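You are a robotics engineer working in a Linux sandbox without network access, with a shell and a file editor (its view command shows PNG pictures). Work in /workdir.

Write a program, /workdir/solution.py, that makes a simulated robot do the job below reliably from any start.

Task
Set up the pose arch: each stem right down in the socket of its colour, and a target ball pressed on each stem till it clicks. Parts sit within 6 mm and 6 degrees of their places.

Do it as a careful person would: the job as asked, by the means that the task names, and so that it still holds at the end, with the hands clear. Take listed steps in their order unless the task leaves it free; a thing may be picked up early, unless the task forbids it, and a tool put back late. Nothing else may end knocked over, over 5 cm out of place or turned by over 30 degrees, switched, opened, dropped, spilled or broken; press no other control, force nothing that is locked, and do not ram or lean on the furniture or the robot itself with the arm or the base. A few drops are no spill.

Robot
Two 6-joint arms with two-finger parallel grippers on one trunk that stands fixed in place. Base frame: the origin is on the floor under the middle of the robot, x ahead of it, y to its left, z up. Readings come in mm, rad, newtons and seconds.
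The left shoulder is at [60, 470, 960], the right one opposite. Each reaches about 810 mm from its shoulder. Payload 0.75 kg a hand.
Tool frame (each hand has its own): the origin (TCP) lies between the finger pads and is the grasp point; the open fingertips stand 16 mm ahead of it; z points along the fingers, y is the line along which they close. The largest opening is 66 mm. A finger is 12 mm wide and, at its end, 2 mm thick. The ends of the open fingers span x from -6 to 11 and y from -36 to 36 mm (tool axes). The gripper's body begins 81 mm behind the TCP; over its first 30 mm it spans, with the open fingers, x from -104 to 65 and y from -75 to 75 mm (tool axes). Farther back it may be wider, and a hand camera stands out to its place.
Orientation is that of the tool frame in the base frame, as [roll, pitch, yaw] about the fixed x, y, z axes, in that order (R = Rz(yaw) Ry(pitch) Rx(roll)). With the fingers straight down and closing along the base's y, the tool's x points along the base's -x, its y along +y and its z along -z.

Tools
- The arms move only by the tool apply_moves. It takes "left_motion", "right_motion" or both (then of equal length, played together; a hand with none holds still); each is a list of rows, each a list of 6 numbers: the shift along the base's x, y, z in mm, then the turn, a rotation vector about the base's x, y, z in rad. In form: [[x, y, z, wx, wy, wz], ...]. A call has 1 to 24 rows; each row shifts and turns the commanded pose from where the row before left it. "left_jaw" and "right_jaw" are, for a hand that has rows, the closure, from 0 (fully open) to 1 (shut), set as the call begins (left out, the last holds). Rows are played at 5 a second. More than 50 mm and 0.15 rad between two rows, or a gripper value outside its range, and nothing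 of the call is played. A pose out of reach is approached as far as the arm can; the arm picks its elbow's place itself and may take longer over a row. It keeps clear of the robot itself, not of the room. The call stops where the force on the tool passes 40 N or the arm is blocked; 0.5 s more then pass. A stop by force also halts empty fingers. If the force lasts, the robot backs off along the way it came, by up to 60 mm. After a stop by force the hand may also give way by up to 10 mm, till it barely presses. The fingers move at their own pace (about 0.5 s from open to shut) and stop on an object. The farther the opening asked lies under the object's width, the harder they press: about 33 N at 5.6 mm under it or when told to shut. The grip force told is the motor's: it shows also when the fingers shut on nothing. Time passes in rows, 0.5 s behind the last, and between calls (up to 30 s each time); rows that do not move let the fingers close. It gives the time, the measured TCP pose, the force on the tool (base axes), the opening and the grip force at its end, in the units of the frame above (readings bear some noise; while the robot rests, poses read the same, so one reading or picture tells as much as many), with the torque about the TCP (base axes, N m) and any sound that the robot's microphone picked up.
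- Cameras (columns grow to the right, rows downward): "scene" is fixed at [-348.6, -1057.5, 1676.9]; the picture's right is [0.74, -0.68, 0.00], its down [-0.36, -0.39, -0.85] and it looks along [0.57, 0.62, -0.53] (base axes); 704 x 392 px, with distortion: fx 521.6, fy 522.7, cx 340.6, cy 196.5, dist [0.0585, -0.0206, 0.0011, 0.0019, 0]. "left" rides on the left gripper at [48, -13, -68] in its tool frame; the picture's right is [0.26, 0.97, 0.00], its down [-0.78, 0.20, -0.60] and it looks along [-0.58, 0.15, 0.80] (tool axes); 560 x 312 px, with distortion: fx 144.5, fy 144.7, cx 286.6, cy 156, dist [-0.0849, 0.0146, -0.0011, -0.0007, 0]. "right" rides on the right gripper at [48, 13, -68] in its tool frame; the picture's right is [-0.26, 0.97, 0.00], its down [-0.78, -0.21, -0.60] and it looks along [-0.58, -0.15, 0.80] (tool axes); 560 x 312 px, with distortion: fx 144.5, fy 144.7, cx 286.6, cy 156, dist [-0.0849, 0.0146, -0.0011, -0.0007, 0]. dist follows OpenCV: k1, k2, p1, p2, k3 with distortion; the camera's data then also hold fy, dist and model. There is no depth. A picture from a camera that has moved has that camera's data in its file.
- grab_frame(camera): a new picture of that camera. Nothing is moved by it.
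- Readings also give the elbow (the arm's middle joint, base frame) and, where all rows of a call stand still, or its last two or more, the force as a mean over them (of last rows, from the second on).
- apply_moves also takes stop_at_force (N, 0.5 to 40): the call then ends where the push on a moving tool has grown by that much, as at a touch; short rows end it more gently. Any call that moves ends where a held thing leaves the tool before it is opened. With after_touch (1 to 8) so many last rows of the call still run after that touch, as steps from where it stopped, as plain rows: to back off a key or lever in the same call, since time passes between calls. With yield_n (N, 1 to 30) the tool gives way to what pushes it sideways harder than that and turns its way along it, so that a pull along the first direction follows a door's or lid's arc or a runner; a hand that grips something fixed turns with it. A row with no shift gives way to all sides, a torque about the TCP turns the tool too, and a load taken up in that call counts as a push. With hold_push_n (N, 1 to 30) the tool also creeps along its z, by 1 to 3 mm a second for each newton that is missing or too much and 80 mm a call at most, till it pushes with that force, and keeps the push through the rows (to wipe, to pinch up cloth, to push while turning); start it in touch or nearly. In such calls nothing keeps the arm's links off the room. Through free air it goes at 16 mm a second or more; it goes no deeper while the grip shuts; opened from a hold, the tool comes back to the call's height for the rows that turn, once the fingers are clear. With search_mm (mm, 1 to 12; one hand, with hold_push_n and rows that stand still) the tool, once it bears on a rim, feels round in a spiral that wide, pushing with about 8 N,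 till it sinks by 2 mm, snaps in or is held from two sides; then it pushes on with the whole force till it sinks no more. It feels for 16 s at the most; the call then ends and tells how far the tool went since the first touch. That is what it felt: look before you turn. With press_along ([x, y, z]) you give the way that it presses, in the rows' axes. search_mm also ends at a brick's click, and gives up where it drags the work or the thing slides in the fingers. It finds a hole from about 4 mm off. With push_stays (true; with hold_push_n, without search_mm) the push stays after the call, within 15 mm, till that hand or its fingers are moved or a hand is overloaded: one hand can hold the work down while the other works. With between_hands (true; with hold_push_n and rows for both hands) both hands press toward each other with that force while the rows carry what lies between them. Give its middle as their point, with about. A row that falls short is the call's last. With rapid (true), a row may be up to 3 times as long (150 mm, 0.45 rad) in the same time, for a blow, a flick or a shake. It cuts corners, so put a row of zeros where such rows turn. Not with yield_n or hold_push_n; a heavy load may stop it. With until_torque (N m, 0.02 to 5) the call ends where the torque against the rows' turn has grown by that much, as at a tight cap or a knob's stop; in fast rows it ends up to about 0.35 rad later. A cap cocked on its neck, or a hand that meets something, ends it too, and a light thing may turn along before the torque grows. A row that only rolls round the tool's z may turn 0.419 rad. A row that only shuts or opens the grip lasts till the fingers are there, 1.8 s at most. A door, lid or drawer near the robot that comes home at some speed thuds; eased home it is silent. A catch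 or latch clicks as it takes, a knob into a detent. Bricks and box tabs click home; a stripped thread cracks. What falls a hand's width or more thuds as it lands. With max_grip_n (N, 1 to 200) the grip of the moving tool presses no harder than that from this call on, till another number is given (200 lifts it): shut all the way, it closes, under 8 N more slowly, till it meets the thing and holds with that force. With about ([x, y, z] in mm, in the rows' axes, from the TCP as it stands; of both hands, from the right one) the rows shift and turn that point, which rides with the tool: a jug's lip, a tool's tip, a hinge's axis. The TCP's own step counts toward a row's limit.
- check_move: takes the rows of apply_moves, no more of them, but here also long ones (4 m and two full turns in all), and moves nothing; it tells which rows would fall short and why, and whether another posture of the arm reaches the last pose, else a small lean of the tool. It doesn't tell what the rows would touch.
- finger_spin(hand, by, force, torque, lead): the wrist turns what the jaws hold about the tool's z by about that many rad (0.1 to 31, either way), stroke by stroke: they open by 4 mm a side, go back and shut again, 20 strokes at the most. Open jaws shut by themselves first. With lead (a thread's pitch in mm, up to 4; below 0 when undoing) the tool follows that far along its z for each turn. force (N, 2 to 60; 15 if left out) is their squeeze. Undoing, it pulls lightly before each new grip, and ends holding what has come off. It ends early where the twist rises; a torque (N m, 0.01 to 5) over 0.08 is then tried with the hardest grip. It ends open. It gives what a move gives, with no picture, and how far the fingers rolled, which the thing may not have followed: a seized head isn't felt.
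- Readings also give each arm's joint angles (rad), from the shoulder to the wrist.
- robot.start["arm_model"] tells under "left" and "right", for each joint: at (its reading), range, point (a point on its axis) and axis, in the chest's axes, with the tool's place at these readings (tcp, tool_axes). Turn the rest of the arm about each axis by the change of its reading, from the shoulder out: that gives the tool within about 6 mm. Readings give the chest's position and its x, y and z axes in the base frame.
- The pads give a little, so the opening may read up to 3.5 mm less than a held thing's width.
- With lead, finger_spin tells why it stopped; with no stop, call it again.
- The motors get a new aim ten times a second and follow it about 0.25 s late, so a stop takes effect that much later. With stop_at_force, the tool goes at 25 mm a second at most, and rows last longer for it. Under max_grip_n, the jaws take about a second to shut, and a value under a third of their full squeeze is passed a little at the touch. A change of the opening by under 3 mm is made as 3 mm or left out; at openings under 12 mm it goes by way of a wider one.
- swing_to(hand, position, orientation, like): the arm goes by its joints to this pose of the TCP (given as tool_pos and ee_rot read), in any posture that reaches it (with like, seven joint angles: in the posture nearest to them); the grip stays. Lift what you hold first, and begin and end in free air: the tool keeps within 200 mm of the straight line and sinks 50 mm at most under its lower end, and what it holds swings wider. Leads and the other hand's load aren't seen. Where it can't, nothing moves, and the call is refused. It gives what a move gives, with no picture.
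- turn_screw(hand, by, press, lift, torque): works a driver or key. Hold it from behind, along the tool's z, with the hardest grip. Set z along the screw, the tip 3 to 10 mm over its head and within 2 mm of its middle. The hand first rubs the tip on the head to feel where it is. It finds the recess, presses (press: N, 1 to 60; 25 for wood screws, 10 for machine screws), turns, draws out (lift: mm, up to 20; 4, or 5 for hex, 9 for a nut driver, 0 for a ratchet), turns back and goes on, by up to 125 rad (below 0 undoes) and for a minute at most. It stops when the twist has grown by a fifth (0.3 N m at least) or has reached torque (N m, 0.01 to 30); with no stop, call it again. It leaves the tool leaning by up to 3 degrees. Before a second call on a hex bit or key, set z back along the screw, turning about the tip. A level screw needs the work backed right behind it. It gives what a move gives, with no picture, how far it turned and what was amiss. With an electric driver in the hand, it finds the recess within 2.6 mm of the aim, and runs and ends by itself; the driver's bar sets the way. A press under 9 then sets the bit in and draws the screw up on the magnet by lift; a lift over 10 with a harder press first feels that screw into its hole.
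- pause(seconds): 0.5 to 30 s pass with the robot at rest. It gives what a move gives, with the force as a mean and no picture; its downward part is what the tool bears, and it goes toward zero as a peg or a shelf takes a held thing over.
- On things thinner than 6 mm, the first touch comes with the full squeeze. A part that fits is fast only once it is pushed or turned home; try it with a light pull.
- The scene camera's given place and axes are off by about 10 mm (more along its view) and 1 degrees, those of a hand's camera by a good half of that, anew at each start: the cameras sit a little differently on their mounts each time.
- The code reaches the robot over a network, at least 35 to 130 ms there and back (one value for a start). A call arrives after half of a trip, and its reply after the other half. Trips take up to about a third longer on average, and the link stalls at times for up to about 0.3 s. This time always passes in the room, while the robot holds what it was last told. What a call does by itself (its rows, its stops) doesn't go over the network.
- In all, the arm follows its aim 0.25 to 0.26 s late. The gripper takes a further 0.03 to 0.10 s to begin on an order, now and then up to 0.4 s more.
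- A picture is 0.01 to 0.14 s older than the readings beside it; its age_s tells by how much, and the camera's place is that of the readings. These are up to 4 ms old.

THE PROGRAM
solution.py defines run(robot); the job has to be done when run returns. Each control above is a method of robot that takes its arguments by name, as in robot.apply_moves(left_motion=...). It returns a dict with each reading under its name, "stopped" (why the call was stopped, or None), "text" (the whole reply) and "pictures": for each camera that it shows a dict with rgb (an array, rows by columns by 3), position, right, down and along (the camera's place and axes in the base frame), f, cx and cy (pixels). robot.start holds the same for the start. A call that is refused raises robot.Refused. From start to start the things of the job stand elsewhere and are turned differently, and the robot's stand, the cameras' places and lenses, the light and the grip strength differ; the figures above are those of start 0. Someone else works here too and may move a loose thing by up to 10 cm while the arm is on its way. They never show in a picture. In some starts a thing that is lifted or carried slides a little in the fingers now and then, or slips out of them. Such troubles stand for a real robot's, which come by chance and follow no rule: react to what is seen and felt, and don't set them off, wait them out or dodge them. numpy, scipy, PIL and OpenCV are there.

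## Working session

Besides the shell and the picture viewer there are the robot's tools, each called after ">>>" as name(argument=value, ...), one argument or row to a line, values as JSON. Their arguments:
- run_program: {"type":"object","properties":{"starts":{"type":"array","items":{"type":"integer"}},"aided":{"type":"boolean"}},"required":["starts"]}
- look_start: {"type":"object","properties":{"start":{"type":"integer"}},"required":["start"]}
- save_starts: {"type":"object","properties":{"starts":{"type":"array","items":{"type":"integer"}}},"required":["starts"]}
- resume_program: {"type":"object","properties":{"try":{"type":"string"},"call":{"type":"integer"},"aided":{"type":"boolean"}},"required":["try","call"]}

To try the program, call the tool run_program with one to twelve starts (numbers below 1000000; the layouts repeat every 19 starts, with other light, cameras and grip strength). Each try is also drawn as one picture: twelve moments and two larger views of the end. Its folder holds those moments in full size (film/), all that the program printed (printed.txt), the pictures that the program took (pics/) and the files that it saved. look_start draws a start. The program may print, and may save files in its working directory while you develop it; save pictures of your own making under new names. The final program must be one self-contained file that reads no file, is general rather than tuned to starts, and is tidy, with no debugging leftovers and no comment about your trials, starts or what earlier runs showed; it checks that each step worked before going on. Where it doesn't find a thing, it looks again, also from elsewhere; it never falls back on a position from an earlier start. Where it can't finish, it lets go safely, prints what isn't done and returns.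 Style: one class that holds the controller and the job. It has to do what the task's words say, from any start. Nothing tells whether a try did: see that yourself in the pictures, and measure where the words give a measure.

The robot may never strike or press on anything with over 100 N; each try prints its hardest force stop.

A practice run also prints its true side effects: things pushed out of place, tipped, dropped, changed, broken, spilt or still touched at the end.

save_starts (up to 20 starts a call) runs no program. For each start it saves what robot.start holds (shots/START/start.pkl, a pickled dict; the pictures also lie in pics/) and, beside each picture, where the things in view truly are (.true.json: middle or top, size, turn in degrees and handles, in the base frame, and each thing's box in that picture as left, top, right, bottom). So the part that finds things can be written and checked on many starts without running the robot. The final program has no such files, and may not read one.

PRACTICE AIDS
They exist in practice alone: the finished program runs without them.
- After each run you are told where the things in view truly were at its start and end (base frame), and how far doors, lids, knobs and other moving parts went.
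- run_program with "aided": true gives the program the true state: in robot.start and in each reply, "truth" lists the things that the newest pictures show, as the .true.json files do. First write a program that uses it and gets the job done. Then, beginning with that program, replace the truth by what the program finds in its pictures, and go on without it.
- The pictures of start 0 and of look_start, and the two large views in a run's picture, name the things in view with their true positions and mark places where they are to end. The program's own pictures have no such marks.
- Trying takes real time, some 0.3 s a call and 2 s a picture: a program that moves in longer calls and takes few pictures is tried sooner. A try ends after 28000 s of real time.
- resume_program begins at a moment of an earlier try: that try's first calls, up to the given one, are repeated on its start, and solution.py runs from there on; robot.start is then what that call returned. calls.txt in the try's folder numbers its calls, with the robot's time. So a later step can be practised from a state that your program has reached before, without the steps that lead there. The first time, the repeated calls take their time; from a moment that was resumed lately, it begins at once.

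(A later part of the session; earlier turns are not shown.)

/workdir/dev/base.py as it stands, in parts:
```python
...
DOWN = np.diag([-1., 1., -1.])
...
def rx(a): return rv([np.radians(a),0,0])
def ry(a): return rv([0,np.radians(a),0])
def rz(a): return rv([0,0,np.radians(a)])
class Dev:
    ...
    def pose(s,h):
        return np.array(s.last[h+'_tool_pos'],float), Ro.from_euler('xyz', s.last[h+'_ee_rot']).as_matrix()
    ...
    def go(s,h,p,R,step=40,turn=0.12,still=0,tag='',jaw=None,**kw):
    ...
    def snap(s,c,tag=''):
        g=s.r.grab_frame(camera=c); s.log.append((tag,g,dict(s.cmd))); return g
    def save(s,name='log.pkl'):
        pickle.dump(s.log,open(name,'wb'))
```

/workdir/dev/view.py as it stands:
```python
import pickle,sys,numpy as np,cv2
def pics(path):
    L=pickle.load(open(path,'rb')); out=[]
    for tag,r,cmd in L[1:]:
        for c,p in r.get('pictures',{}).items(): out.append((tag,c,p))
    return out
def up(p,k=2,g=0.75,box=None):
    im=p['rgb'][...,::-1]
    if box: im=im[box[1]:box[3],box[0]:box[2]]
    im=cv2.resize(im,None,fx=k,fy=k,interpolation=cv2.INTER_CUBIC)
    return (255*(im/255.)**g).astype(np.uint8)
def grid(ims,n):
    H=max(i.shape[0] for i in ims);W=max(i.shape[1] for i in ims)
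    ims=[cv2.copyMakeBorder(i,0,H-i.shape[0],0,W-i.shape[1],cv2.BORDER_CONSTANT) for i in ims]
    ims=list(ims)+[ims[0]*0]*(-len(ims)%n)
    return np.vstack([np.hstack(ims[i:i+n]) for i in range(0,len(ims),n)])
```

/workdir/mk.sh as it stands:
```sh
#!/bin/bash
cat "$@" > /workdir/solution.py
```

View /workdir/v/a.png

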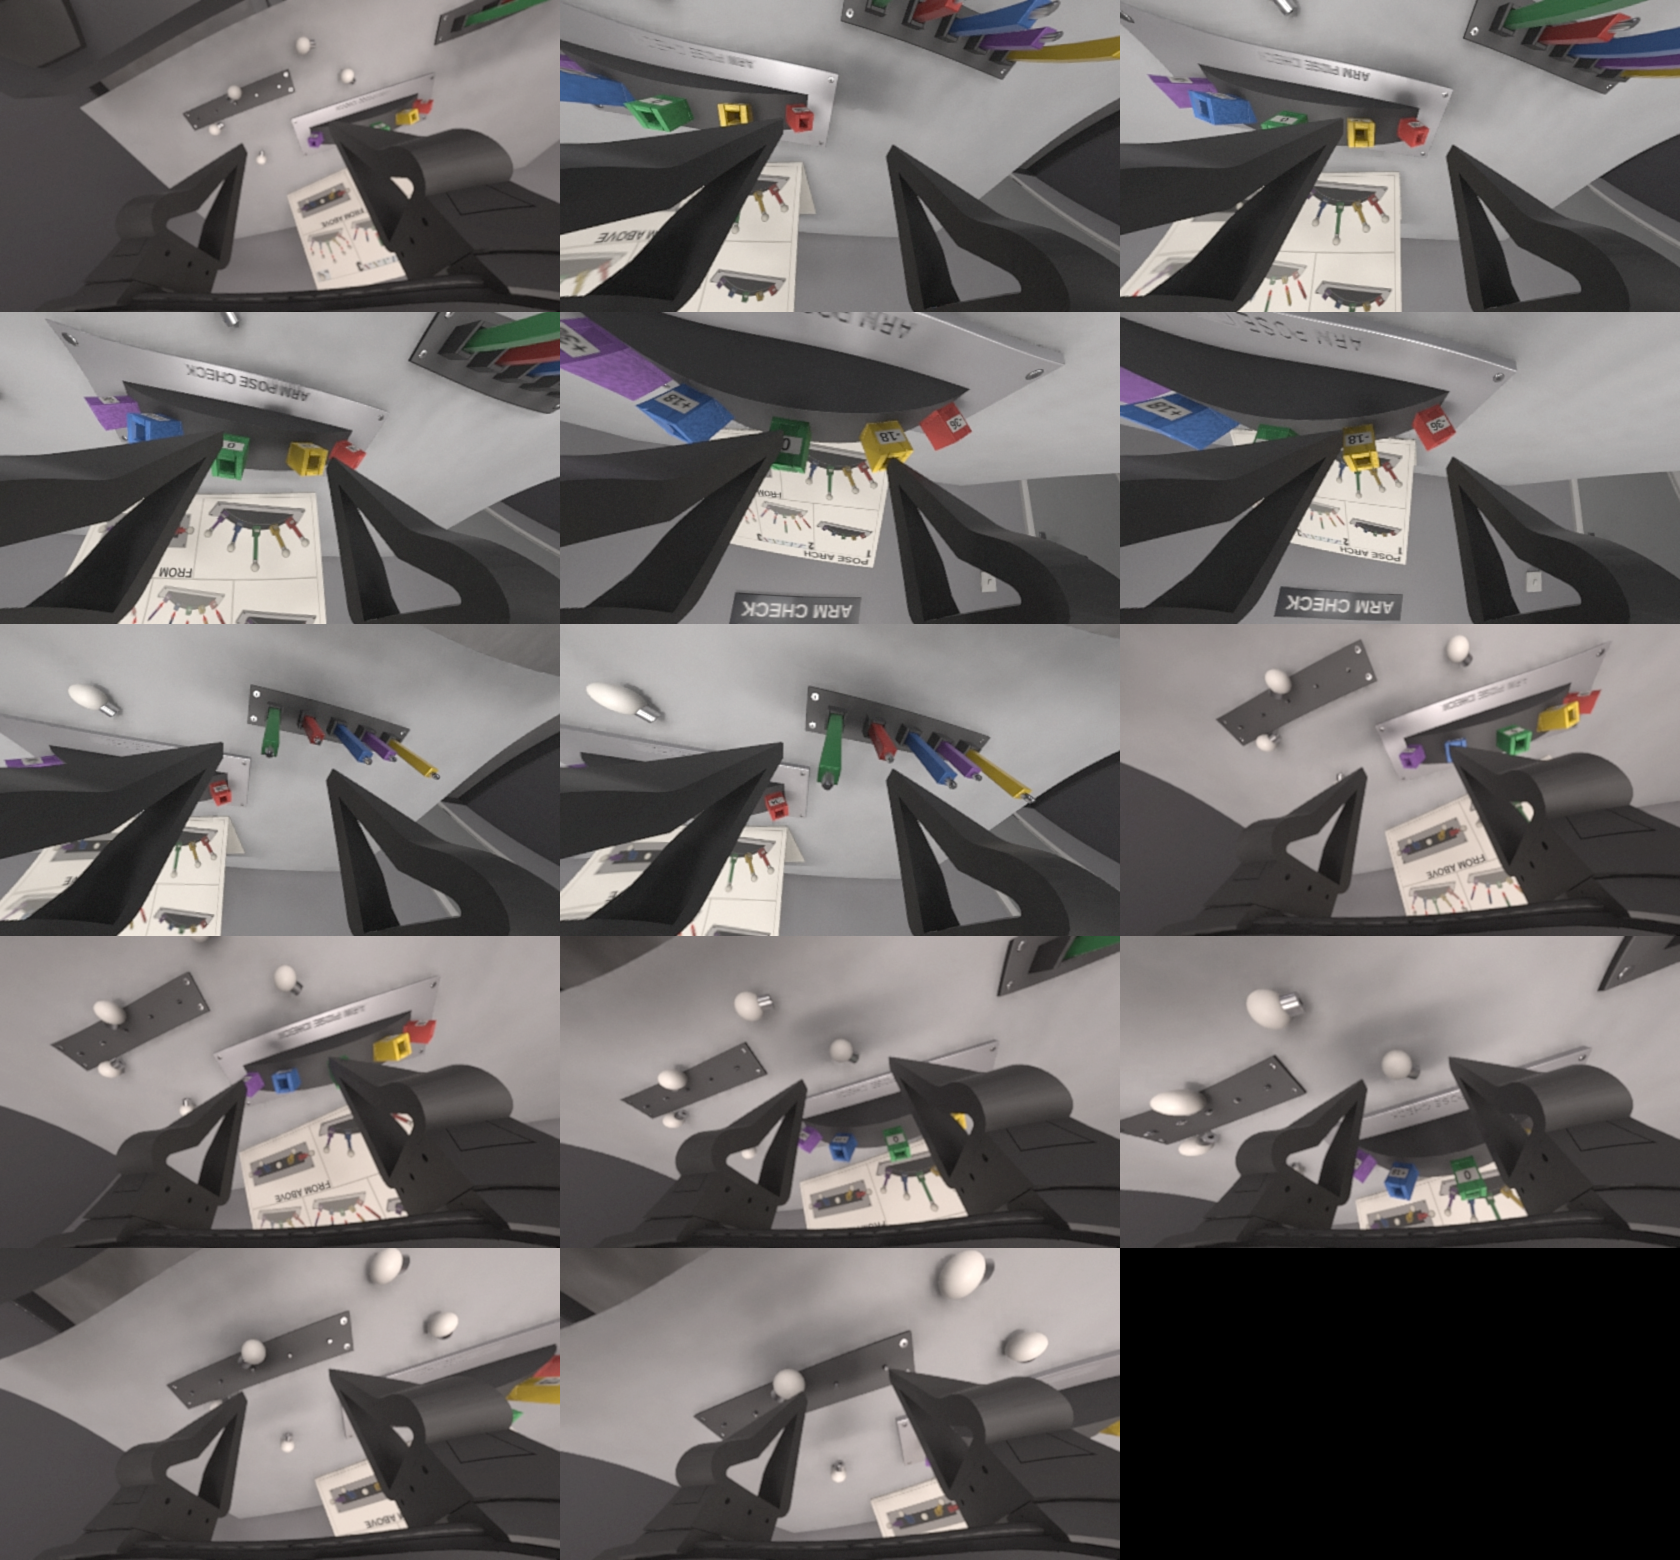

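```bash
cd /workdir; cat > dev/e1.py <<'E'
def run(robot):
    d=Dev(robot)
    X,Y=370,50
    def at(h,target,R,dist,tag,jaw=None):
        # put target at distance dist from camera, 12 deg past tool z toward camera side
        cam=np.array([47.6,-12.6 if h=='left' else 12.6,-68.4]); a=np.radians(-8)
        pt=cam+dist*np.array([np.sin(a),0,np.cos(a)])
        p=np.array(target)-R@pt
        d.go(h,p,R,tag=tag,jaw=jaw,still=2)
        q,Q=d.pose(h); d.go(h,p+(p-q)*0.7,R,tag=tag,still=2)
        d.snap(h,tag)
    d.go('right',[330,-250,1000],DOWN,tag='a')
    h='left'
    d.go(h,[X,Y+200,980],DOWN)
    at(h,[X,Y+180,868],DOWN,55,'gstem')
    d.go(h,[X+40,Y+100,980],DOWN)
    at(h,[X+140,Y,825],DOWN,90,'gre')
    at(h,[X+140,Y,825],DOWN,60,'gre')
    d.go(h,[X+140,Y+50,950],DOWN)
    at(h,[X+130,Y+75,815],rx(-18)@ry(-15)@DOWN,65,'yel')
    d.go(h,[X+140,Y+120,950],DOWN)
    at(h,[X+140,Y+145,785],rx(-36)@DOWN,70,'red')
    d.go(h,[X+140,Y+120,950],DOWN)
    at(h,[X+140,Y+145,785],rz(-70)@ry(-50)@DOWN,110,'redside')
    at(h,[X+140,Y+60,805],rz(-70)@ry(-30)@DOWN,130,'redside')
    at(h,[X+140,Y+60,805],ry(-45)@DOWN,120,'front')
    d.go(h,[X,Y+300,1000],DOWN)
    h='right'
    at(h,[X+130,Y-75,815],rx(18)@ry(-15)@DOWN,65,'blu')
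    d.go(h,[X+140,Y-120,950],DOWN)
    at(h,[X+140,Y-145,785],rx(36)@DOWN,70,'pur')
    d.go(h,[X+140,Y-120,950],DOWN)
    at(h,[X+140,Y-145,785],rz(70)@ry(-50)@DOWN,110,'purside')
    at(h,[X+140,Y-60,805],ry(-45)@DOWN,120,'front')
    d.go(h,[X,Y-250,900],DOWN)
    at(h,[370,-250,765],DOWN,95,'pegball')
    at(h,[370,-300,750],rz(60)@ry(-40)@DOWN,95,'peg')
    d.go(h,[X,Y-250,900],DOWN)
    for a in (0,):
        d.go(h,[450,-240,850],DOWN)
        at(h,[450,-240,753],rz(30)@DOWN,92,'ball')
        d.go(h,[450,-240,850],DOWN)
        at(h,[450,-240,753],rz(30)@ry(-45)@DOWN,92,'ball')
        d.go(h,[450,-240,850],DOWN)
    d.save()
E
./mk.sh dev/base.py dev/e1.py
```

```text
(no output)
```

>>> run_program(
  starts=[5],
  aided=true,
)

```text
start 5: the program ran to its end; ended at 82 s after 62 calls; force stops 3, the hardest at 47 N; side effects: none; picture: runs/004_start5/film.png
truly, at the start (base frame, mm): red stem middle [370.0, 275.0, 788.0], turned -90.0 degrees; yellow stem middle [370.0, 410.0, 798.0], turned -90.0 degrees; green stem middle [370.0, 230.0, 808.0], turned -90.0 degrees; blue stem middle [370.0, 320.0, 798.0], turned -90.0 degrees; purple stem middle [370.0, 365.0, 788.0], turned -90.0 degrees; target ball middle [284.0, -63.0, 753.0], turned 162.0 degrees; target ball middle [450.0, -240.0, 753.0], turned 123.0 degrees; target ball middle [370.0, -250.0, 765.0], turned 90.0 degrees; target ball middle [290.0, -210.0, 753.0], turned 88.0 degrees; target ball middle [262.0, -263.0, 752.0], turned 94.0 degrees
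truly, at the end (base frame, mm): yellow stem middle [370.0, 410.0, 798.0], turned -90.0 degrees; green stem middle [370.0, 230.0, 808.0], turned -90.0 degrees; blue stem middle [370.0, 320.0, 798.0], turned -90.0 degrees; target ball middle [284.0, -63.0, 753.0], turned 162.0 degrees; target ball middle [450.0, -240.0, 753.0], turned 123.0 degrees; target ball middle [370.0, -250.0, 765.0], turned 90.0 degrees; target ball middle [290.0, -210.0, 753.0], turned 88.0 degrees; target ball middle [262.0, -263.0, 752.0], turned 94.0 degrees; leaflet middle [764.0, -8.0, 873.0], turned -80.0 degrees
ht t 44.7 err [  8.8   6.4 -47.1] [ 5.84 -4.23 -0.85] F [-5.3, -6.2, 0.4] w 65.9 None []
pur right t 46.6 err [-2.76 29.13 23.06] [-1.4  -5.3  -2.27] F [-0.7, -2.0, -2.2] w 65.5 stopped in row 7 (right hand): the force on the tool passed its limit at 40 N (the readings are from after the stop); the commanded pose is now the measured one []
pur right t 47.8 err [-3.59 32.13 28.41] [-1.51 -5.7  -1.99] F [3.9, 2.9, 1.9] w 65.9 None []
 right t 49.8 err [ 12.2  14.3 -31. ] [ 8.97 -5.85  1.75] F [0.8, 0.2, 1.1] w 65.9 None []
purside right t 53.4 err [  4.88  15.48 -26.99] [7.45 3.92 8.48] F [-4.7, -3.2, 3.8] w 65.9 None []
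purside right t 54.6 err [  5.8   16.12 -38.08] [7.24 4.17 8.65] F [8.4, 5.2, -5.1] w 65.9 None []
front right t 56.8 err [ 13.31 -33.1  -46.61] [ 7.8  -4.13 38.28] F [0.7, -1.4, -4.2] w 65.9 None []
front right t 57.6 err [ 21.23 -49.87 -70.74] [ 7.82 -3.89 38.3 ] F [1.4, -1.1, -5.0] w 65.9 None []
 right t 60.2 err [ 24.5 -39.4 -52. ] [33.58 -5.51 21.05] F [2.7, 1.9, -4.0] w 65.9 None []
pegball right t 61.8 err [ 10.22 -23.1  -13.98] [35.96 -4.98 21.3 ] F [3.9, -0.5, -3.5] w 62.9 stopped in row 6 (right hand): the force on the tool passed its limit at 47 N (the readings are from after the stop); the commanded pose is now the measured one []
pegball right t 63.0 err [ 11.68 -26.07 -18.96] [35.48 -4.99 21.12] F [5.9, 1.0, -4.6] w 61.6 None []
peg right t 66.2 err [ 10.97 -21.51 -13.27] [12.37  9.77 39.17] F [-5.4, 0.9, 3.4] w 61.6 None []
peg right t 67.4 err [ 11.15 -25.17 -18.25] [12.61  9.93 39.31] F [7.1, 0.1, -5.7] w 61.6 None []
 right t 70.3 err [ 11.5 -27.1 -22.9] [35.16 -4.42 20.93] F [-0.2, -0.9, -5.1] w 61.6 None []
 right t 71.5 err [  8.8 -24.1 -13.4] [35.53 -5.18 20.88] F [-7.3, -0.7, 2.6] w 61.6 None []
ball right t 73.4 err [  2.57 -25.69   1.8 ] [34.72 15.67 19.61] F [5.3, -0.5, 3.4] w 60.4 stopped in row 7 (right hand): the force on the tool passed its limit at 40 N (the readings are from after the stop); the commanded pose is now the measured one []
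ball right t 74.6 err [  3.06 -27.87   3.65] [34.39 15.25 19.62] F [-8.8, -2.6, 3.8] w 57.2 None []
 right t 76.4 err [  5.  -23.9  -2.8] [36.98 -3.49 20.  ] F [7.9, 2.4, -4.2] w 57.2 None []
ball right t 79.0 err [  6.6  -22.26   5.84] [13.22  2.05 39.94] F [1.6, 0.9, 2.4] w 57.2 None []
ball right t 80.2 err [  7.81 -26.05   6.43] [13.49  2.1  39.85] F [0.4, -0.1, 2.9] w 57.2 None []
 right t 82.4 err [  3.2 -28.1  -5.9] [36.59 -3.5  18.82] F [0.1, 0.0, -4.9] w 57.2 None []
```

```bash
cd /workdir; grep -n stopped runs/004_start5/printed.txt | cut -c1-150; python3 -c "
import sys;sys.path.insert(0,'dev')
from view import *
P=pics('runs/004_start5/log.pkl')
print([(t,c) for t,c,p in P])
cv2.imwrite('v/a.png',grid([up(p,2,box=(190,10,390,210)) for t,c,p in P],4))
"
```

```text
27:pur right t 46.6 err [-2.76 29.13 23.06] [-1.4  -5.3  -2.27] F [-0.7, -2.0, -2.2] w 65.5 stopped in row 7 (right hand): the force on the tool passe
35:pegball right t 61.8 err [ 10.22 -23.1  -13.98] [35.96 -4.98 21.3 ] F [3.9, -0.5, -3.5] w 62.9 stopped in row 6 (right hand): the force on the tool
41:ball right t 73.4 err [  2.57 -25.69   1.8 ] [34.72 15.67 19.61] F [5.3, -0.5, 3.4] w 60.4 stopped in row 7 (right hand): the force on the tool pas
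[('gstem', 'left'), ('gre', 'left'), ('gre', 'left'), ('yel', 'left'), ('red', 'left'), ('redside', 'left'), ('redside', 'left'), ('front', 'left'), ('blu', 'right'), ('pur', 'right'), ('purside', 'right'), ('front', 'right'), ('pegball', 'right'), ('peg', 'right'), ('ball', 'right'), ('ball', 'right')]
```

View /workdir/v/a.png

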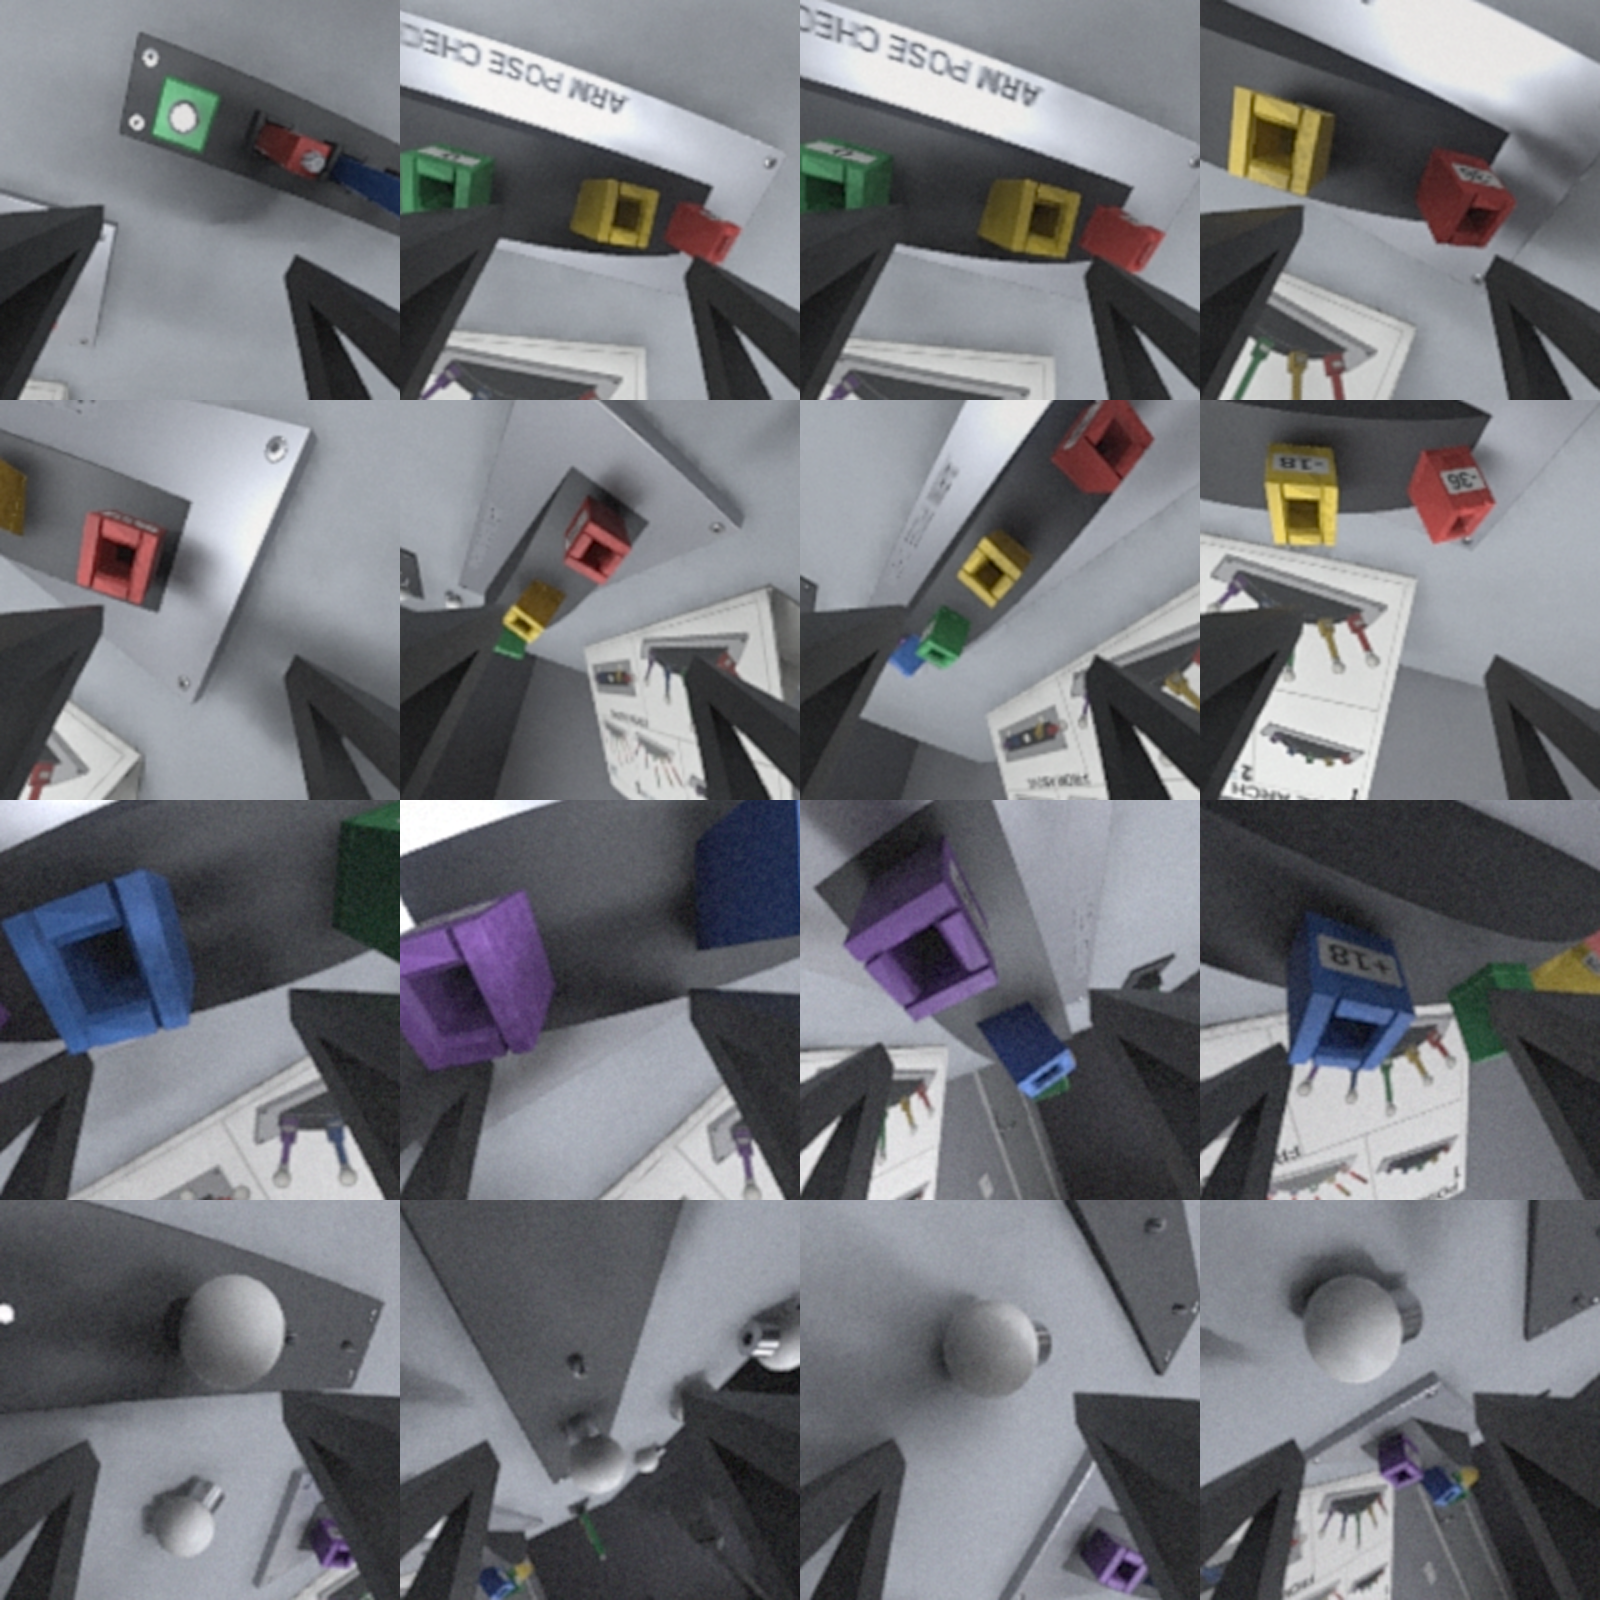

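```bash
cd /workdir; head -28 runs/004_start5/printed.txt | cut -c1-130; python3 -c "
import pickle
L=pickle.load(open('runs/004_start5/log.pkl','rb'))
import re
for t,r,c in L:
    x=[l for l in r['text'].split('\n') if not re.match('(time|left_|right_|chest|taken|right joints|left joints)',l)]
    if x: print(t,r.get('time'),x)
print([k for k in L[5][1]['truth']][:2])
"
```

```text
a right t 1.4 err [1.2 0.8 3.3] [-0.03  0.11 -0.21] F [5.2, 5.6, 1.1] w 65.9 None []
 left t 2.8 err [-1.5  1.9  5.3] [-0.61 -0.29  0.09] F [0.3, -0.5, 3.0] w 65.9 None []
gstem left t 4.6 err [-1.35  0.8   6.24] [-0.61 -0.23 -0.09] F [0.1, -1.1, 3.1] w 65.9 None []
gstem left t 5.8 err [-1.69  1.16  5.1 ] [-0.61 -0.11 -0.09] F [-0.2, -0.4, 1.8] w 65.9 None []
 left t 7.2 err [-1.2  4.6 -2.1] [-0.32  0.4  -0.2 ] F [-7.5, 6.5, -1.6] w 65.9 None []
gre left t 8.9 err [-33.37  19.9   24.18] [-0.32  0.23  0.03] F [-7.2, 4.6, 0.2] w 65.9 None []
gre left t 9.7 err [-58.34  35.33  36.  ] [ 0.32  0.86 -0.09] F [-6.9, 5.3, -0.1] w 65.9 None []
gre left t 11.1 err [-56.25  35.9   28.78] [0.26 0.8  0.09] F [13.6, -11.8, -1.7] w 65.9 None []
gre left t 12.1 err [-71.72  41.73  57.83] [-0.72 -0.4  -0.09] F [-9.2, 7.8, 5.7] w 65.9 None []
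 left t 13.9 err [-67.5  42.   40.3] [ 0.09  0.57 -0.09] F [9.9, -8.9, 1.6] w 65.9 None []
yel left t 15.7 err [-72.68  43.34  45.61] [-0.16  0.54 -0.26] F [5.7, -2.9, 0.4] w 65.9 None []
yel left t 17.0 err [-75.66  44.17  45.93] [-0.14  0.32 -0.55] F [-6.7, 4.9, 1.7] w 65.9 None []
 left t 18.8 err [-69.8  44.1  39.1] [0.32 0.97 0.03] F [1.4, -0.2, -4.1] w 65.9 None []
red left t 21.0 err [-71.26  42.37  54.46] [-0.41 -0.29  0.72] F [0.1, -1.1, 2.1] w 65.9 None []
red left t 22.4 err [-75.24  46.62  49.49] [-0.48  0.28  0.61] F [-8.2, 3.0, 2.0] w 65.9 None []
 left t 24.2 err [-70.1  45.5  39.3] [ 0.02  1.2  -0.09] F [0.8, -0.5, -3.9] w 65.9 None []
redside left t 27.8 err [-71.02  42.52  53.91] [-0.6   0.74 -0.79] F [-1.0, -1.5, 4.0] w 65.9 None []
redside left t 29.2 err [-73.33  47.08  49.55] [-0.56  1.31 -1.11] F [-6.6, 1.6, 1.7] w 65.9 None []
redside left t 30.9 err [-73.06  48.56  36.79] [ 0.24  2.57 -0.62] F [-0.1, 0.4, -5.1] w 65.9 None []
redside left t 32.3 err [-72.31  50.74  46.25] [-0.39  1.64 -0.32] F [-7.6, 5.6, 0.7] w 65.9 None []
front left t 35.5 err [-69.29  46.1   47.19] [ 0.43  0.13 -0.46] F [2.9, -3.0, -0.9] w 65.9 None []
front left t 36.9 err [-71.89  47.27  49.42] [ 0.14 -0.21 -0.58] F [-5.9, 6.0, 1.3] w 65.9 None []
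 left t 39.4 err [-66.1  41.9  50.3] [-0.32  0.52  0.09] F [-0.5, -1.3, -2.9] w 65.9 None []
blu right t 42.2 err [-5.28 -6.44 -1.59] [ 0.04  0.44 -0.28] F [-9.4, -8.2, 2.0] w 65.9 None []
blu right t 43.4 err [-3.88 -6.14 -2.01] [ 0.25  0.25 -0.11] F [-10.5, -10.2, 1.5] w 65.9 None []
 right t 44.7 err [  8.8   6.4 -47.1] [ 5.84 -4.23 -0.85] F [-5.3, -6.2, 0.4] w 65.9 None []
pur right t 46.6 err [-2.76 29.13 23.06] [-1.4  -5.3  -2.27] F [-0.7, -2.0, -2.2] w 65.5 stopped in row 7 (right hand): the force 
pur right t 47.8 err [-3.59 32.13 28.41] [-1.51 -5.7  -1.99] F [3.9, 2.9, 1.9] w 65.9 None []
gre 8.9 ['left hand out of reach, approached as far as the arm can: row 5 (row 5: joint 2 at its end (1 is at the shoulder); short by 10.0 mm and 0.0 rad)']
gre 9.7 ['left hand out of reach, approached as far as the arm can: row 1 (row 1: the arm is stretched; short by 32.0 mm and 0.0 rad)']
gre 12.1 ['left hand out of reach, approached as far as the arm can: row 2 (row 2: joint 2 at its end (1 is at the shoulder); short by 20.0 mm and 0.0 rad)']
 44.7 ['right hand out of reach, approached as far as the arm can: row 3 (row 3: the arm is stretched; short by 10.0 mm and 0.035 rad)']
pur 46.6 ['stops so far: 1, the hardest at 40 N', 'stopped in row 7 (right hand): the force on the tool passed its limit at 40 N (the readings are from after the stop); the commanded pose is now the measured one']
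pur 47.8 ['stops so far: 1, the hardest at 40 N']
 49.8 ['right hand out of reach, approached as far as the arm can: row 5 (row 5: the arm is stretched; short by 25.0 mm and 0.087 rad)', 'stops so far: 1, the hardest at 40 N']
purside 53.4 ['stops so far: 1, the hardest at 40 N']
purside 54.6 ['stops so far: 1, the hardest at 40 N']
front 56.8 ['right hand out of reach, approached as far as the arm can: row 7 (row 7: joint 4 at its end (1 is at the shoulder); short by 7.0 mm and 0.087 rad)', 'stops so far: 1, the hardest at 40 N']
front 57.6 ['right hand out of reach, approached as far as the arm can: row 1 (row 1: joint 4 at its end (1 is at the shoulder); short by 7.0 mm and 0.0 rad)', 'stops so far: 1, the hardest at 40 N']
 60.2 ['stops so far: 1, the hardest at 40 N']
pegball 61.8 ['stops so far: 2, the hardest at 47 N', 'stopped in row 6 (right hand): the force on the tool passed its limit at 47 N (the readings are from after the stop); the commanded pose is now the measured one']
pegball 63.0 ['stops so far: 2, the hardest at 47 N']
peg 66.2 ['stops so far: 2, the hardest at 47 N']
peg 67.4 ['stops so far: 2, the hardest at 47 N']
 70.3 ['stops so far: 2, the hardest at 47 N']
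 71.5 ['stops so far: 2, the hardest at 47 N']
ball 73.4 ['stops so far: 3, the hardest at 47 N', 'stopped in row 7 (right hand): the force on the tool passed its limit at 40 N (the readings are from after the stop); the commanded pose is now the measured one']
ball 74.6 ['stops so far: 3, the hardest at 47 N']
 76.4 ['stops so far: 3, the hardest at 47 N']
ball 79.0 ['stops so far: 3, the hardest at 47 N']
ball 80.2 ['stops so far: 3, the hardest at 47 N']
 82.4 ['stops so far: 3, the hardest at 47 N']
[{'name': 'red stem', 'centre': [370.0, 275.0, 788.0], 'size': [12.0, 12.0, 84.0], 'yaw': -90.0, 'tilt': 0, 'foot_top_z': [746.0, 830.0]}, {'name': 'yellow stem', 'centre': [370.0, 410.0, 798.0], 'size': [12.0, 12.0, 104.0], 'yaw': -90.0, 'tilt': 0, 'foot_top_z': [746.0, 850.0]}]
```

```bash
cd /workdir; cat > dev/kin.py <<'E'
import numpy as np
from scipy.spatial.transform import Rotation as Ro
UPPER, BEND, FORE, HAND = 305.94, 0.1974, 300.0, 199.8
LO=np.array([-3.054,-1.815,0.035,-3.054,-1.833,-3.054]); HI=np.array([3.054,1.222,3.107,3.054,2.199,3.054])
SH={'left':np.array([60,470,960.]),'right':np.array([60,-470,960.])}
SG={'left':np.array([-1,1,1,-1,1,-1.]),'right':np.ones(6)}
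def Rz(a): c,s=np.cos(a),np.sin(a); return np.array([[c,-s,0],[s,c,0],[0,0,1.]])
def Ry(a): c,s=np.cos(a),np.sin(a); return np.array([[c,0,s],[0,1,0],[-s,0,c]])
def chain(h,q):
    A=Rz(q[0]); S=SH[h]; E=S+A@Ry(q[1]+BEND)[:,2]*UPPER
    B=A@Ry(q[1]+q[2]); W=E+B[:,2]*FORE; C=B@Rz(q[3]); R=C@Ry(q[4])@Rz(q[5]); p=W+R[:,2]*HAND
    ax=np.array([[0,0,1],A[:,1],A[:,1],B[:,2],C[:,1],R[:,2]]); pt=np.array([S,S,E,W,W,W])
    return p,R,ax,pt
def fk(h,q): return chain(h,q)[:2]
def jac(h,q):
    p,R,ax,pt=chain(h,q); return np.vstack([np.cross(ax,p-pt).T,ax.T])
def ik(h,p,R,near=None):
    W=p-R[:,2]*HAND-SH[h]; d=np.linalg.norm(W)
    if d>=UPPER+FORE: return []
    q0=np.arctan2(W[1],W[0]); a=np.arctan2(np.hypot(W[0],W[1]),W[2])
    g=np.arccos((UPPER**2+d*d-FORE**2)/(2*UPPER*d)); e=np.arccos((d*d-UPPER**2-FORE**2)/(2*UPPER*FORE))
    q1=a-g-BEND; q2=e+BEND
    M=(Rz(q0)@Ry(q1+q2)).T@R
    out=[]
    for s in (1,-1):
        q4=s*np.arccos(np.clip(M[2,2],-1,1)); q3=np.arctan2(s*M[1,2],s*M[0,2]); q5=np.arctan2(s*M[2,1],-s*M[2,0])
        out.append(np.array([q0,q1,q2,q3,q4,q5]))
    if near is not None: return min(out,key=lambda q:np.abs(q-near).sum())
    return out
def jread(r,h): return np.array(r[h+'_joint angles'])[[0,1,3,4,5,6]]*SG[h]
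def pread(r,h): return np.array(r[h+'_tool_pos'],float), Ro.from_euler('xyz', r[h+'_ee_rot']).as_matrix()
E
python3 -c "
import sys,pickle;sys.path.insert(0,'dev')
from kin import *
np.set_printoptions(precision=2,suppress=True,linewidth=200)
L=pickle.load(open('runs/003_start3/log.pkl','rb'))
prev=None
for t,r,c in L[1:]:
    if 'time' not in r: continue
    for h in ('left','right'):
        if prev is not None and np.allclose(prev[h][0],c[h][0]): continue
        q=jread(r,h); p,R=pread(r,h); P,RR=fk(h,q); qc=ik(h,*c[h],near=q)
        tau=jac(h,q).T@np.r_[np.array(r[h+'_contact_force'])/1000,r[h+'_wrist_torque']]
        print(h[0],P-p,'q',q,'e mrad',1000*(qc-q),'tau',tau, 'reach' in r['text'])
    prev=c
"
```

```text
l [0.43 0.06 0.32] q [-0.57  0.18  1.42  0.    1.56 -0.56] e mrad [-0.21 -1.39  2.66 -2.21 -0.65 -2.52] tau [ 0.48  0.12  0.02  0.17 -0.1   0.01] False
r [0.22 0.15 0.05] q [0.79 0.09 1.65 0.   1.4  0.8 ] e mrad [ -6.6   -4.19   9.64  -2.    -8.86 -12.6 ] tau [-0.1   0.   -2.55  0.05 -1.76  0.13] False
l [-0.16 -0.77 -0.04] q [-0.72  0.48  1.41  0.    1.25 -0.72] e mrad [ -3.64  19.74 -24.97  -2.    -0.18  -5.64] tau [-0.18  0.89  2.83  0.01  1.8   0.07] False
l [ 0.57  0.09 -0.02] q [-0.83  0.67  1.12  0.    1.35 -0.82] e mrad [  0.62  17.19 -32.48  -2.    12.89  -1.38] tau [-0.04  0.98  3.02 -0.01  2.13  0.07] False
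l [-0.04 -0.08 -0.68] q [-0.89  1.01  0.56  0.    1.58 -0.89] e mrad [  0.59  44.27 -92.48  -2.    42.8   -3.41] tau [0.14 2.2  3.24 0.01 2.78 0.08] False
l [ 0.32 -0.02 -0.75] q [-1.08  0.78  1.28  0.8   0.92 -1.52] e mrad [ -3.23 -20.23 -11.08  -1.09   2.89  -4.34] tau [-1.36  0.54 -2.25  0.27 -1.97  0.06] False
l [ 0.77 -0.37  0.49] q [-1.06  0.59  1.67  0.95  0.77 -1.72] e mrad [  4.86 -18.72   1.22  -5.5   -5.46  -2.81] tau [-1.43  0.83 -1.74  0.2  -1.49  0.03] False
l [ 0.17 -0.59  0.09] q [-0.72  0.47  1.27  0.01  1.4  -0.72] e mrad [  3.94  16.17 -27.04 -12.    15.47   5.94] tau [ 0.14  0.27  2.6   0.05  1.97 -0.09] False
l [ 0.11 -0.52 -0.03] q [-0.84  0.22  1.84  0.    1.09 -0.84] e mrad [-1.89 -1.81 -5.45 -3.   -3.16  0.11] tau [ 0.12 -0.13 -2.64  0.07 -1.66  0.05] False
l [-0.08 -0.45 -0.33] q [-0.84  0.27  1.9   0.    0.97 -0.84] e mrad [-1.89 19.31 -9.   -3.   -1.72  0.11] tau [ 0.15 -0.89 -0.7   0.08 -0.05  0.05] False
l [ 0.31 -0.12 -0.46] q [-0.84  0.15  1.74  0.01  1.26 -0.84] e mrad [ -3.89  -6.74 -19.51  -5.     6.85   1.11] tau [ 0.31  1.49  0.88  0.17 -0.2   0.03] False
l [0.11 0.18 0.01] q [-0.44 -0.21  2.   -0.    1.36 -0.44] e mrad [ 5.59 -4.92 15.79  0.   -9.28  5.59] tau [-0.04 -0.18 -2.35 -0.09 -1.52 -0.09] False
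r [-0.28 -0.02 -1.06] q [0.73 0.47 1.44 0.   1.24 0.73] e mrad [ -1.36  33.74 -45.97  -3.     6.82  -3.36] tau [-0.01  0.67  2.96 -0.03  2.03  0.03] False
r [ 0.14  0.56 -0.14] q [0.83 0.66 1.14 0.   1.34 0.82] e mrad [ -0.62  28.19 -46.48  -3.    18.89   6.38] tau [ 0.22  1.63  3.59  0.02  2.32 -0.08] False
r [ 0.02  0.28 -0.56] q [0.97 0.66 1.31 0.   1.18 0.96] e mrad [ -0.9   -2.56 -20.47  -2.    10.62   5.1 ] tau [ 0.32 -0.29 -2.99  0.09 -2.19 -0.08] False
r [ 0.06  0.74 -0.25] q [0.97 0.73 1.36 0.   1.04 0.96] e mrad [ -0.9   24.93 -21.93   0.    10.58   3.1 ] tau [ 0.23 -1.41 -0.84  0.04 -0.06 -0.06] False
r [ 0.24  0.48 -0.4 ] q [0.97 0.66 1.32 0.   1.18 0.96] e mrad [ -0.9   -4.56 -34.47   0.    16.62   3.1 ] tau [ 0.43  2.17  0.96  0.17 -0.21 -0.06] False
r [0.27 0.09 0.22] q [0.68 0.15 2.13 0.01 0.86 0.68] e mrad [ 2.41 14.01 -4.63 -5.   -7.79  4.41] tau [ 0.11  0.08 -2.17  0.08 -1.34  0.07] False
r [0.3  0.38 0.  ] q [0.74 0.29 2.16 0.01 0.68 0.73] e mrad [  1.76  41.17 -13.35  -5.    -8.23   8.76] tau [-0.02 -1.01 -1.03 -0.26 -0.23 -0.18] False
r [ 0.15  0.06 -0.45] q [0.74 0.07 2.05 0.01 1.03 0.74] e mrad [ -0.24   4.32 -14.54  -7.    -1.19   5.76] tau [-0.08  1.38  1.16 -0.07  0.05 -0.07] False
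```

```bash
cd /workdir; cat > /tmp/b.py <<'E'
import pickle,json,numpy as np,cv2
np.set_printoptions(precision=0,suppress=True,linewidth=200)
def ray(p,uv):
    K=np.array([[p['f'],0,p['cx']],[0,p['fy'],p['cy']],[0,0,1]])
    n=cv2.undistortPoints(np.array([[uv]],float),K,p['dist'])[0,0]
    d=n[0]*p['right']+n[1]*p['down']+p['along']; return d/np.linalg.norm(d)
S={i:pickle.load(open(f'shots/{i}/start.pkl','rb'))['pictures']['scene'] for i in (3,5,18)}
def onz(i,uv,z):
    d=ray(S[i],uv);o=S[i]['position'];return o+d*(z-o[2])/d[2]
print('platform',onz(3,(530,169),833),onz(3,(200,392),833),onz(5,(172,392),833),onz(5,(238,100),833))
print('table near',onz(5,(236,392),740),onz(5,(262,130),740),onz(18,(290,392),740),onz(18,(223,114),740),'far',onz(18,(396,89),740),onz(18,(704,345),740),'right end',onz(3,(364,109),740))
print('leaflet 3',onz(3,(202,240),740),onz(3,(318,163),740),onz(3,(268,57),1005),onz(3,(142,214),740))
print('leaflet 5',onz(5,(499,315),740),onz(5,(407,189),740),onz(5,(476,86),1005),onz(5,(624,187),1005))
print('leaflet 18',onz(18,(499,261),740),onz(18,(390,167),740),onz(18,(444,69),1005),onz(18,(591,137),1005))
print('pegplate 18',[onz(18,(u/2,v/2),746) for u,v in [(619,514),(660,503),(756,718),(704,737)]])
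E
python3 /tmp/b.py
```

```text
platform [ 186. -474.  833.] [170. 340. 833.] [ 183. -372.  833.] [164. 566. 833.]
table near [ 248. -330.  740.] [229. 537. 740.] [ 237. -383.  740.] [242. 657. 740.] far [922. 657. 740.] [ 930. -530.  740.] right end [ 847. -632.  740.]
leaflet 3 [565. 129. 740.] [ 661. -269.  740.] [ 781. -219. 1005.] [743. 176. 740.]
leaflet 5 [ 715. -224.  740.] [631. 177. 740.] [ 769.  202. 1005.] [ 853. -200. 1005.]
leaflet 18 [ 725. -258.  740.] [660. 150. 740.] [ 793.  159. 1005.] [ 859. -240. 1005.]
pegplate 18 [array([ 343., -120.,  746.]), array([ 390., -119.,  746.]), array([ 389., -382.,  746.]), array([ 342., -383.,  746.])]
```

```bash
cd /workdir; cat > dev/base.py <<'E'
import sys; sys.path.insert(0,'/workdir/dev')
import pickle, time, os
import numpy as np, cv2
from kin import *
np.set_printoptions(precision=2, suppress=True, linewidth=200)
DOWN = np.diag([-1., 1., -1.])
def rv(v): return Ro.from_rotvec(v).as_matrix()
def vr(R): return Ro.from_matrix(R).as_rotvec()
def rx(a): return rv([np.radians(a),0,0])
def ry(a): return rv([0,np.radians(a),0])
def rz(a): return rv([0,0,np.radians(a)])
def hand_pts(w=66):
    P=[]
    for z in np.linspace(16,-81,11):
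        f=(16-z)/97
        for x in (-6-14*f,0,8+14*f):
            for y in (w/2,w/2+3+35*f):
                P+= [(x,y,z),(x,-y,z)]
    for z in (-81,-111):
        for x in np.linspace(-35,35,5):
            for y in np.linspace(-75,75,9): P.append((x,y,z))
    for z in (-81,-110,-140):
        for x in np.linspace(-104,65,10):
            for y in (-28,0,28): P.append((x,y,z))
    P+=[(48,0,-62),(60,15,-65),(60,-15,-65)]
    return np.array(P,float)
def boxd(P,lo,hi):
    d=np.maximum(np.array(lo)-P,P-np.array(hi)); return np.linalg.norm(np.maximum(d,0),axis=1)+np.minimum(d.max(1),0)
def clear(h,q,X,Y,w=66):
    p,R,ax,pt=chain(h,q)
    P=hand_pts(w)@R.T+p; r=np.zeros(len(P))
    A=np.vstack([np.linspace(pt[2],pt[3],8),np.linspace(pt[3],p-R[:,2]*120,4)])
    P=np.vstack([P,A]); r=np.r_[r,np.full(len(A),45)]
    Q=P-[X,Y,0]
    d=[P[:,2]-772, boxd(P,[-500,-900,0],[190,900,835]), boxd(Q,[-8,172,0],[8,188,870]), boxd(Q,[-8,172,0],[8,368,850]),
       np.maximum(np.hypot(Q[:,1],Q[:,2]-570)-260,np.abs(Q[:,0]-140)-30), np.maximum((240+(Q[:,2]-740)*0.5-Q[:,0])*0.9,Q[:,2]-1010)]
    return (np.min(d,0)-r).min()
class Dev:
    def __init__(s, robot):
        s.r = robot; s.last = robot.start; s.log=[]
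        s.cmd = {h: s.pose(h) for h in ('left','right')}
        s.log.append(('start',robot.start,None))
    def pose(s,h): return pread(s.last,h)
    def q(s,h): return jread(s.last,h)
    def qc(s,h): return ik(h,*s.cmd[h],near=s.q(h))
    def play(s,h,poses,tag='',jaw=None,quiet=False,**kw):
        if jaw is not None: kw[h+'_jaw']=jaw
        while poses:
            rows=[]
            for p,R in poses[:24]:
                p0,R0=s.cmd[h]; rows.append(list(map(float,np.r_[p-p0,vr(R@R0.T)]))); s.cmd[h]=(p,R)
            poses=poses[24:]
            s.last=s.r.apply_moves(**{h+'_motion':rows},**kw)
            if s.last['stopped']: s.cmd[h]=s.pose(h); break
        s.log.append((tag,s.last,dict(s.cmd)))
        q,Q=s.pose(h); p,R=s.cmd[h]
        if not quiet or s.last['stopped'] or 'reach' in s.last['text']: print(tag,h,'t',s.last['time'],'err',q-p,np.degrees(vr(Q@R.T)),'F',s.last[h+'_contact_force'],'w',s.last[h+'_width'],s.last['stopped'],'REACH' if 'reach' in s.last['text'] else '')
        return s.last
    def go(s,h,p,R,step=40,turn=0.12,still=0,**kw):
        p0,R0=s.cmd[h]; d=np.array(p)-p0; w=vr(R@R0.T)
        n=max(1,int(np.ceil(max(np.linalg.norm(d)/step,np.linalg.norm(w)/turn))))
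        return s.play(h,[(p0+d*f,rv(w*f)@R0) for f in list(np.linspace(0,1,n+1)[1:])+[1]*still],**kw)
    def goq(s,h,qs,still=0,**kw):
        q0=s.qc(h); poses=[]
        for q in qs:
            n=1
            while True:
                L=[fk(h,q0+(q-q0)*f) for f in np.linspace(0,1,n+1)]
                if all(np.linalg.norm(a[0]-b[0])<45 and np.linalg.norm(vr(a[1]@b[1].T))<0.14 for a,b in zip(L,L[1:])) and np.abs(q-q0).max()/n<0.2: break
                n+=1
            poses+=L[1:]; q0=q
        return s.play(h,poses+poses[-1:]*still,**kw)
    def snap(s,c,tag=''):
        g=s.r.grab_frame(camera=c); s.log.append((tag,{**s.last,**g},dict(s.cmd))); return g['pictures'][c]
    def save(s,name='log.pkl'):
        pickle.dump(s.log,open(name,'wb'))
def layout(robot):
    for t in robot.start['truth']:
        for n,o in (('green',180),('red',225),('blue',270),('purple',315),('yellow',360)):
            if t['name']==n+' stem': return t['centre'][0],t['centre'][1]-o
E
cat > solution.py <<'E'
import sys; sys.path.insert(0,'/workdir/dev')
from base import *
def run(robot):
    d=Dev(robot); X,Y=layout(robot); rng=np.random.default_rng(int(X+Y+500))
    home={h:ik(h,np.array([330,s*420,1020.]),DOWN)[0] for h,s in (('left',1),('right',-1))}
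    for h in home: d.goq(h,[home[h]],tag='home')
    for h,s in (('left',1),('right',-1)):
        cam=np.array([47.6,-12.6*s,-68.4]); n=0; qp=home[h]
        while n<26:
            th=np.radians(s*rng.uniform(-15,40)); T=np.array([X+140,Y+250*np.sin(th),570+250*np.cos(th)])
            if h=='left' and n%5==4: T=np.array([X,Y+rng.uniform(180,360),820])
            R=rz(rng.uniform(-100,30)*s)@ry(-rng.uniform(0,70))@rz(rng.normal()*25)@DOWN
            a=np.radians(rng.uniform(-25,-5)); p=T-R@(cam+rng.uniform(100,220)*np.array([np.sin(a),0,np.cos(a)]))
            Q=ik(h,p,R)
            if not Q: continue
            q=Q[0]
            if (q<LO+0.15).any() or (q>HI-0.1).any() or q[2]<0.5 or q[4]<0.3 or abs(q[3])>1.9: continue
            if clear(h,q,X,Y)<18: continue
            if min(clear(h,qp+(q-qp)*f,X,Y) for f in np.linspace(0,1,20))<18: continue
            d.goq(h,[q],still=1,tag='v',jaw=[0,0,0.58,0,0.82,0,1][n%7],quiet=True); d.snap(h,'v'); qp=q; n+=1
        p,R=fk(h,qp); d.go(h,p+[-40,s*30,60],R); d.goq(h,[home[h]],jaw=0)
    d.save()
E
```

```text
(no output)
```

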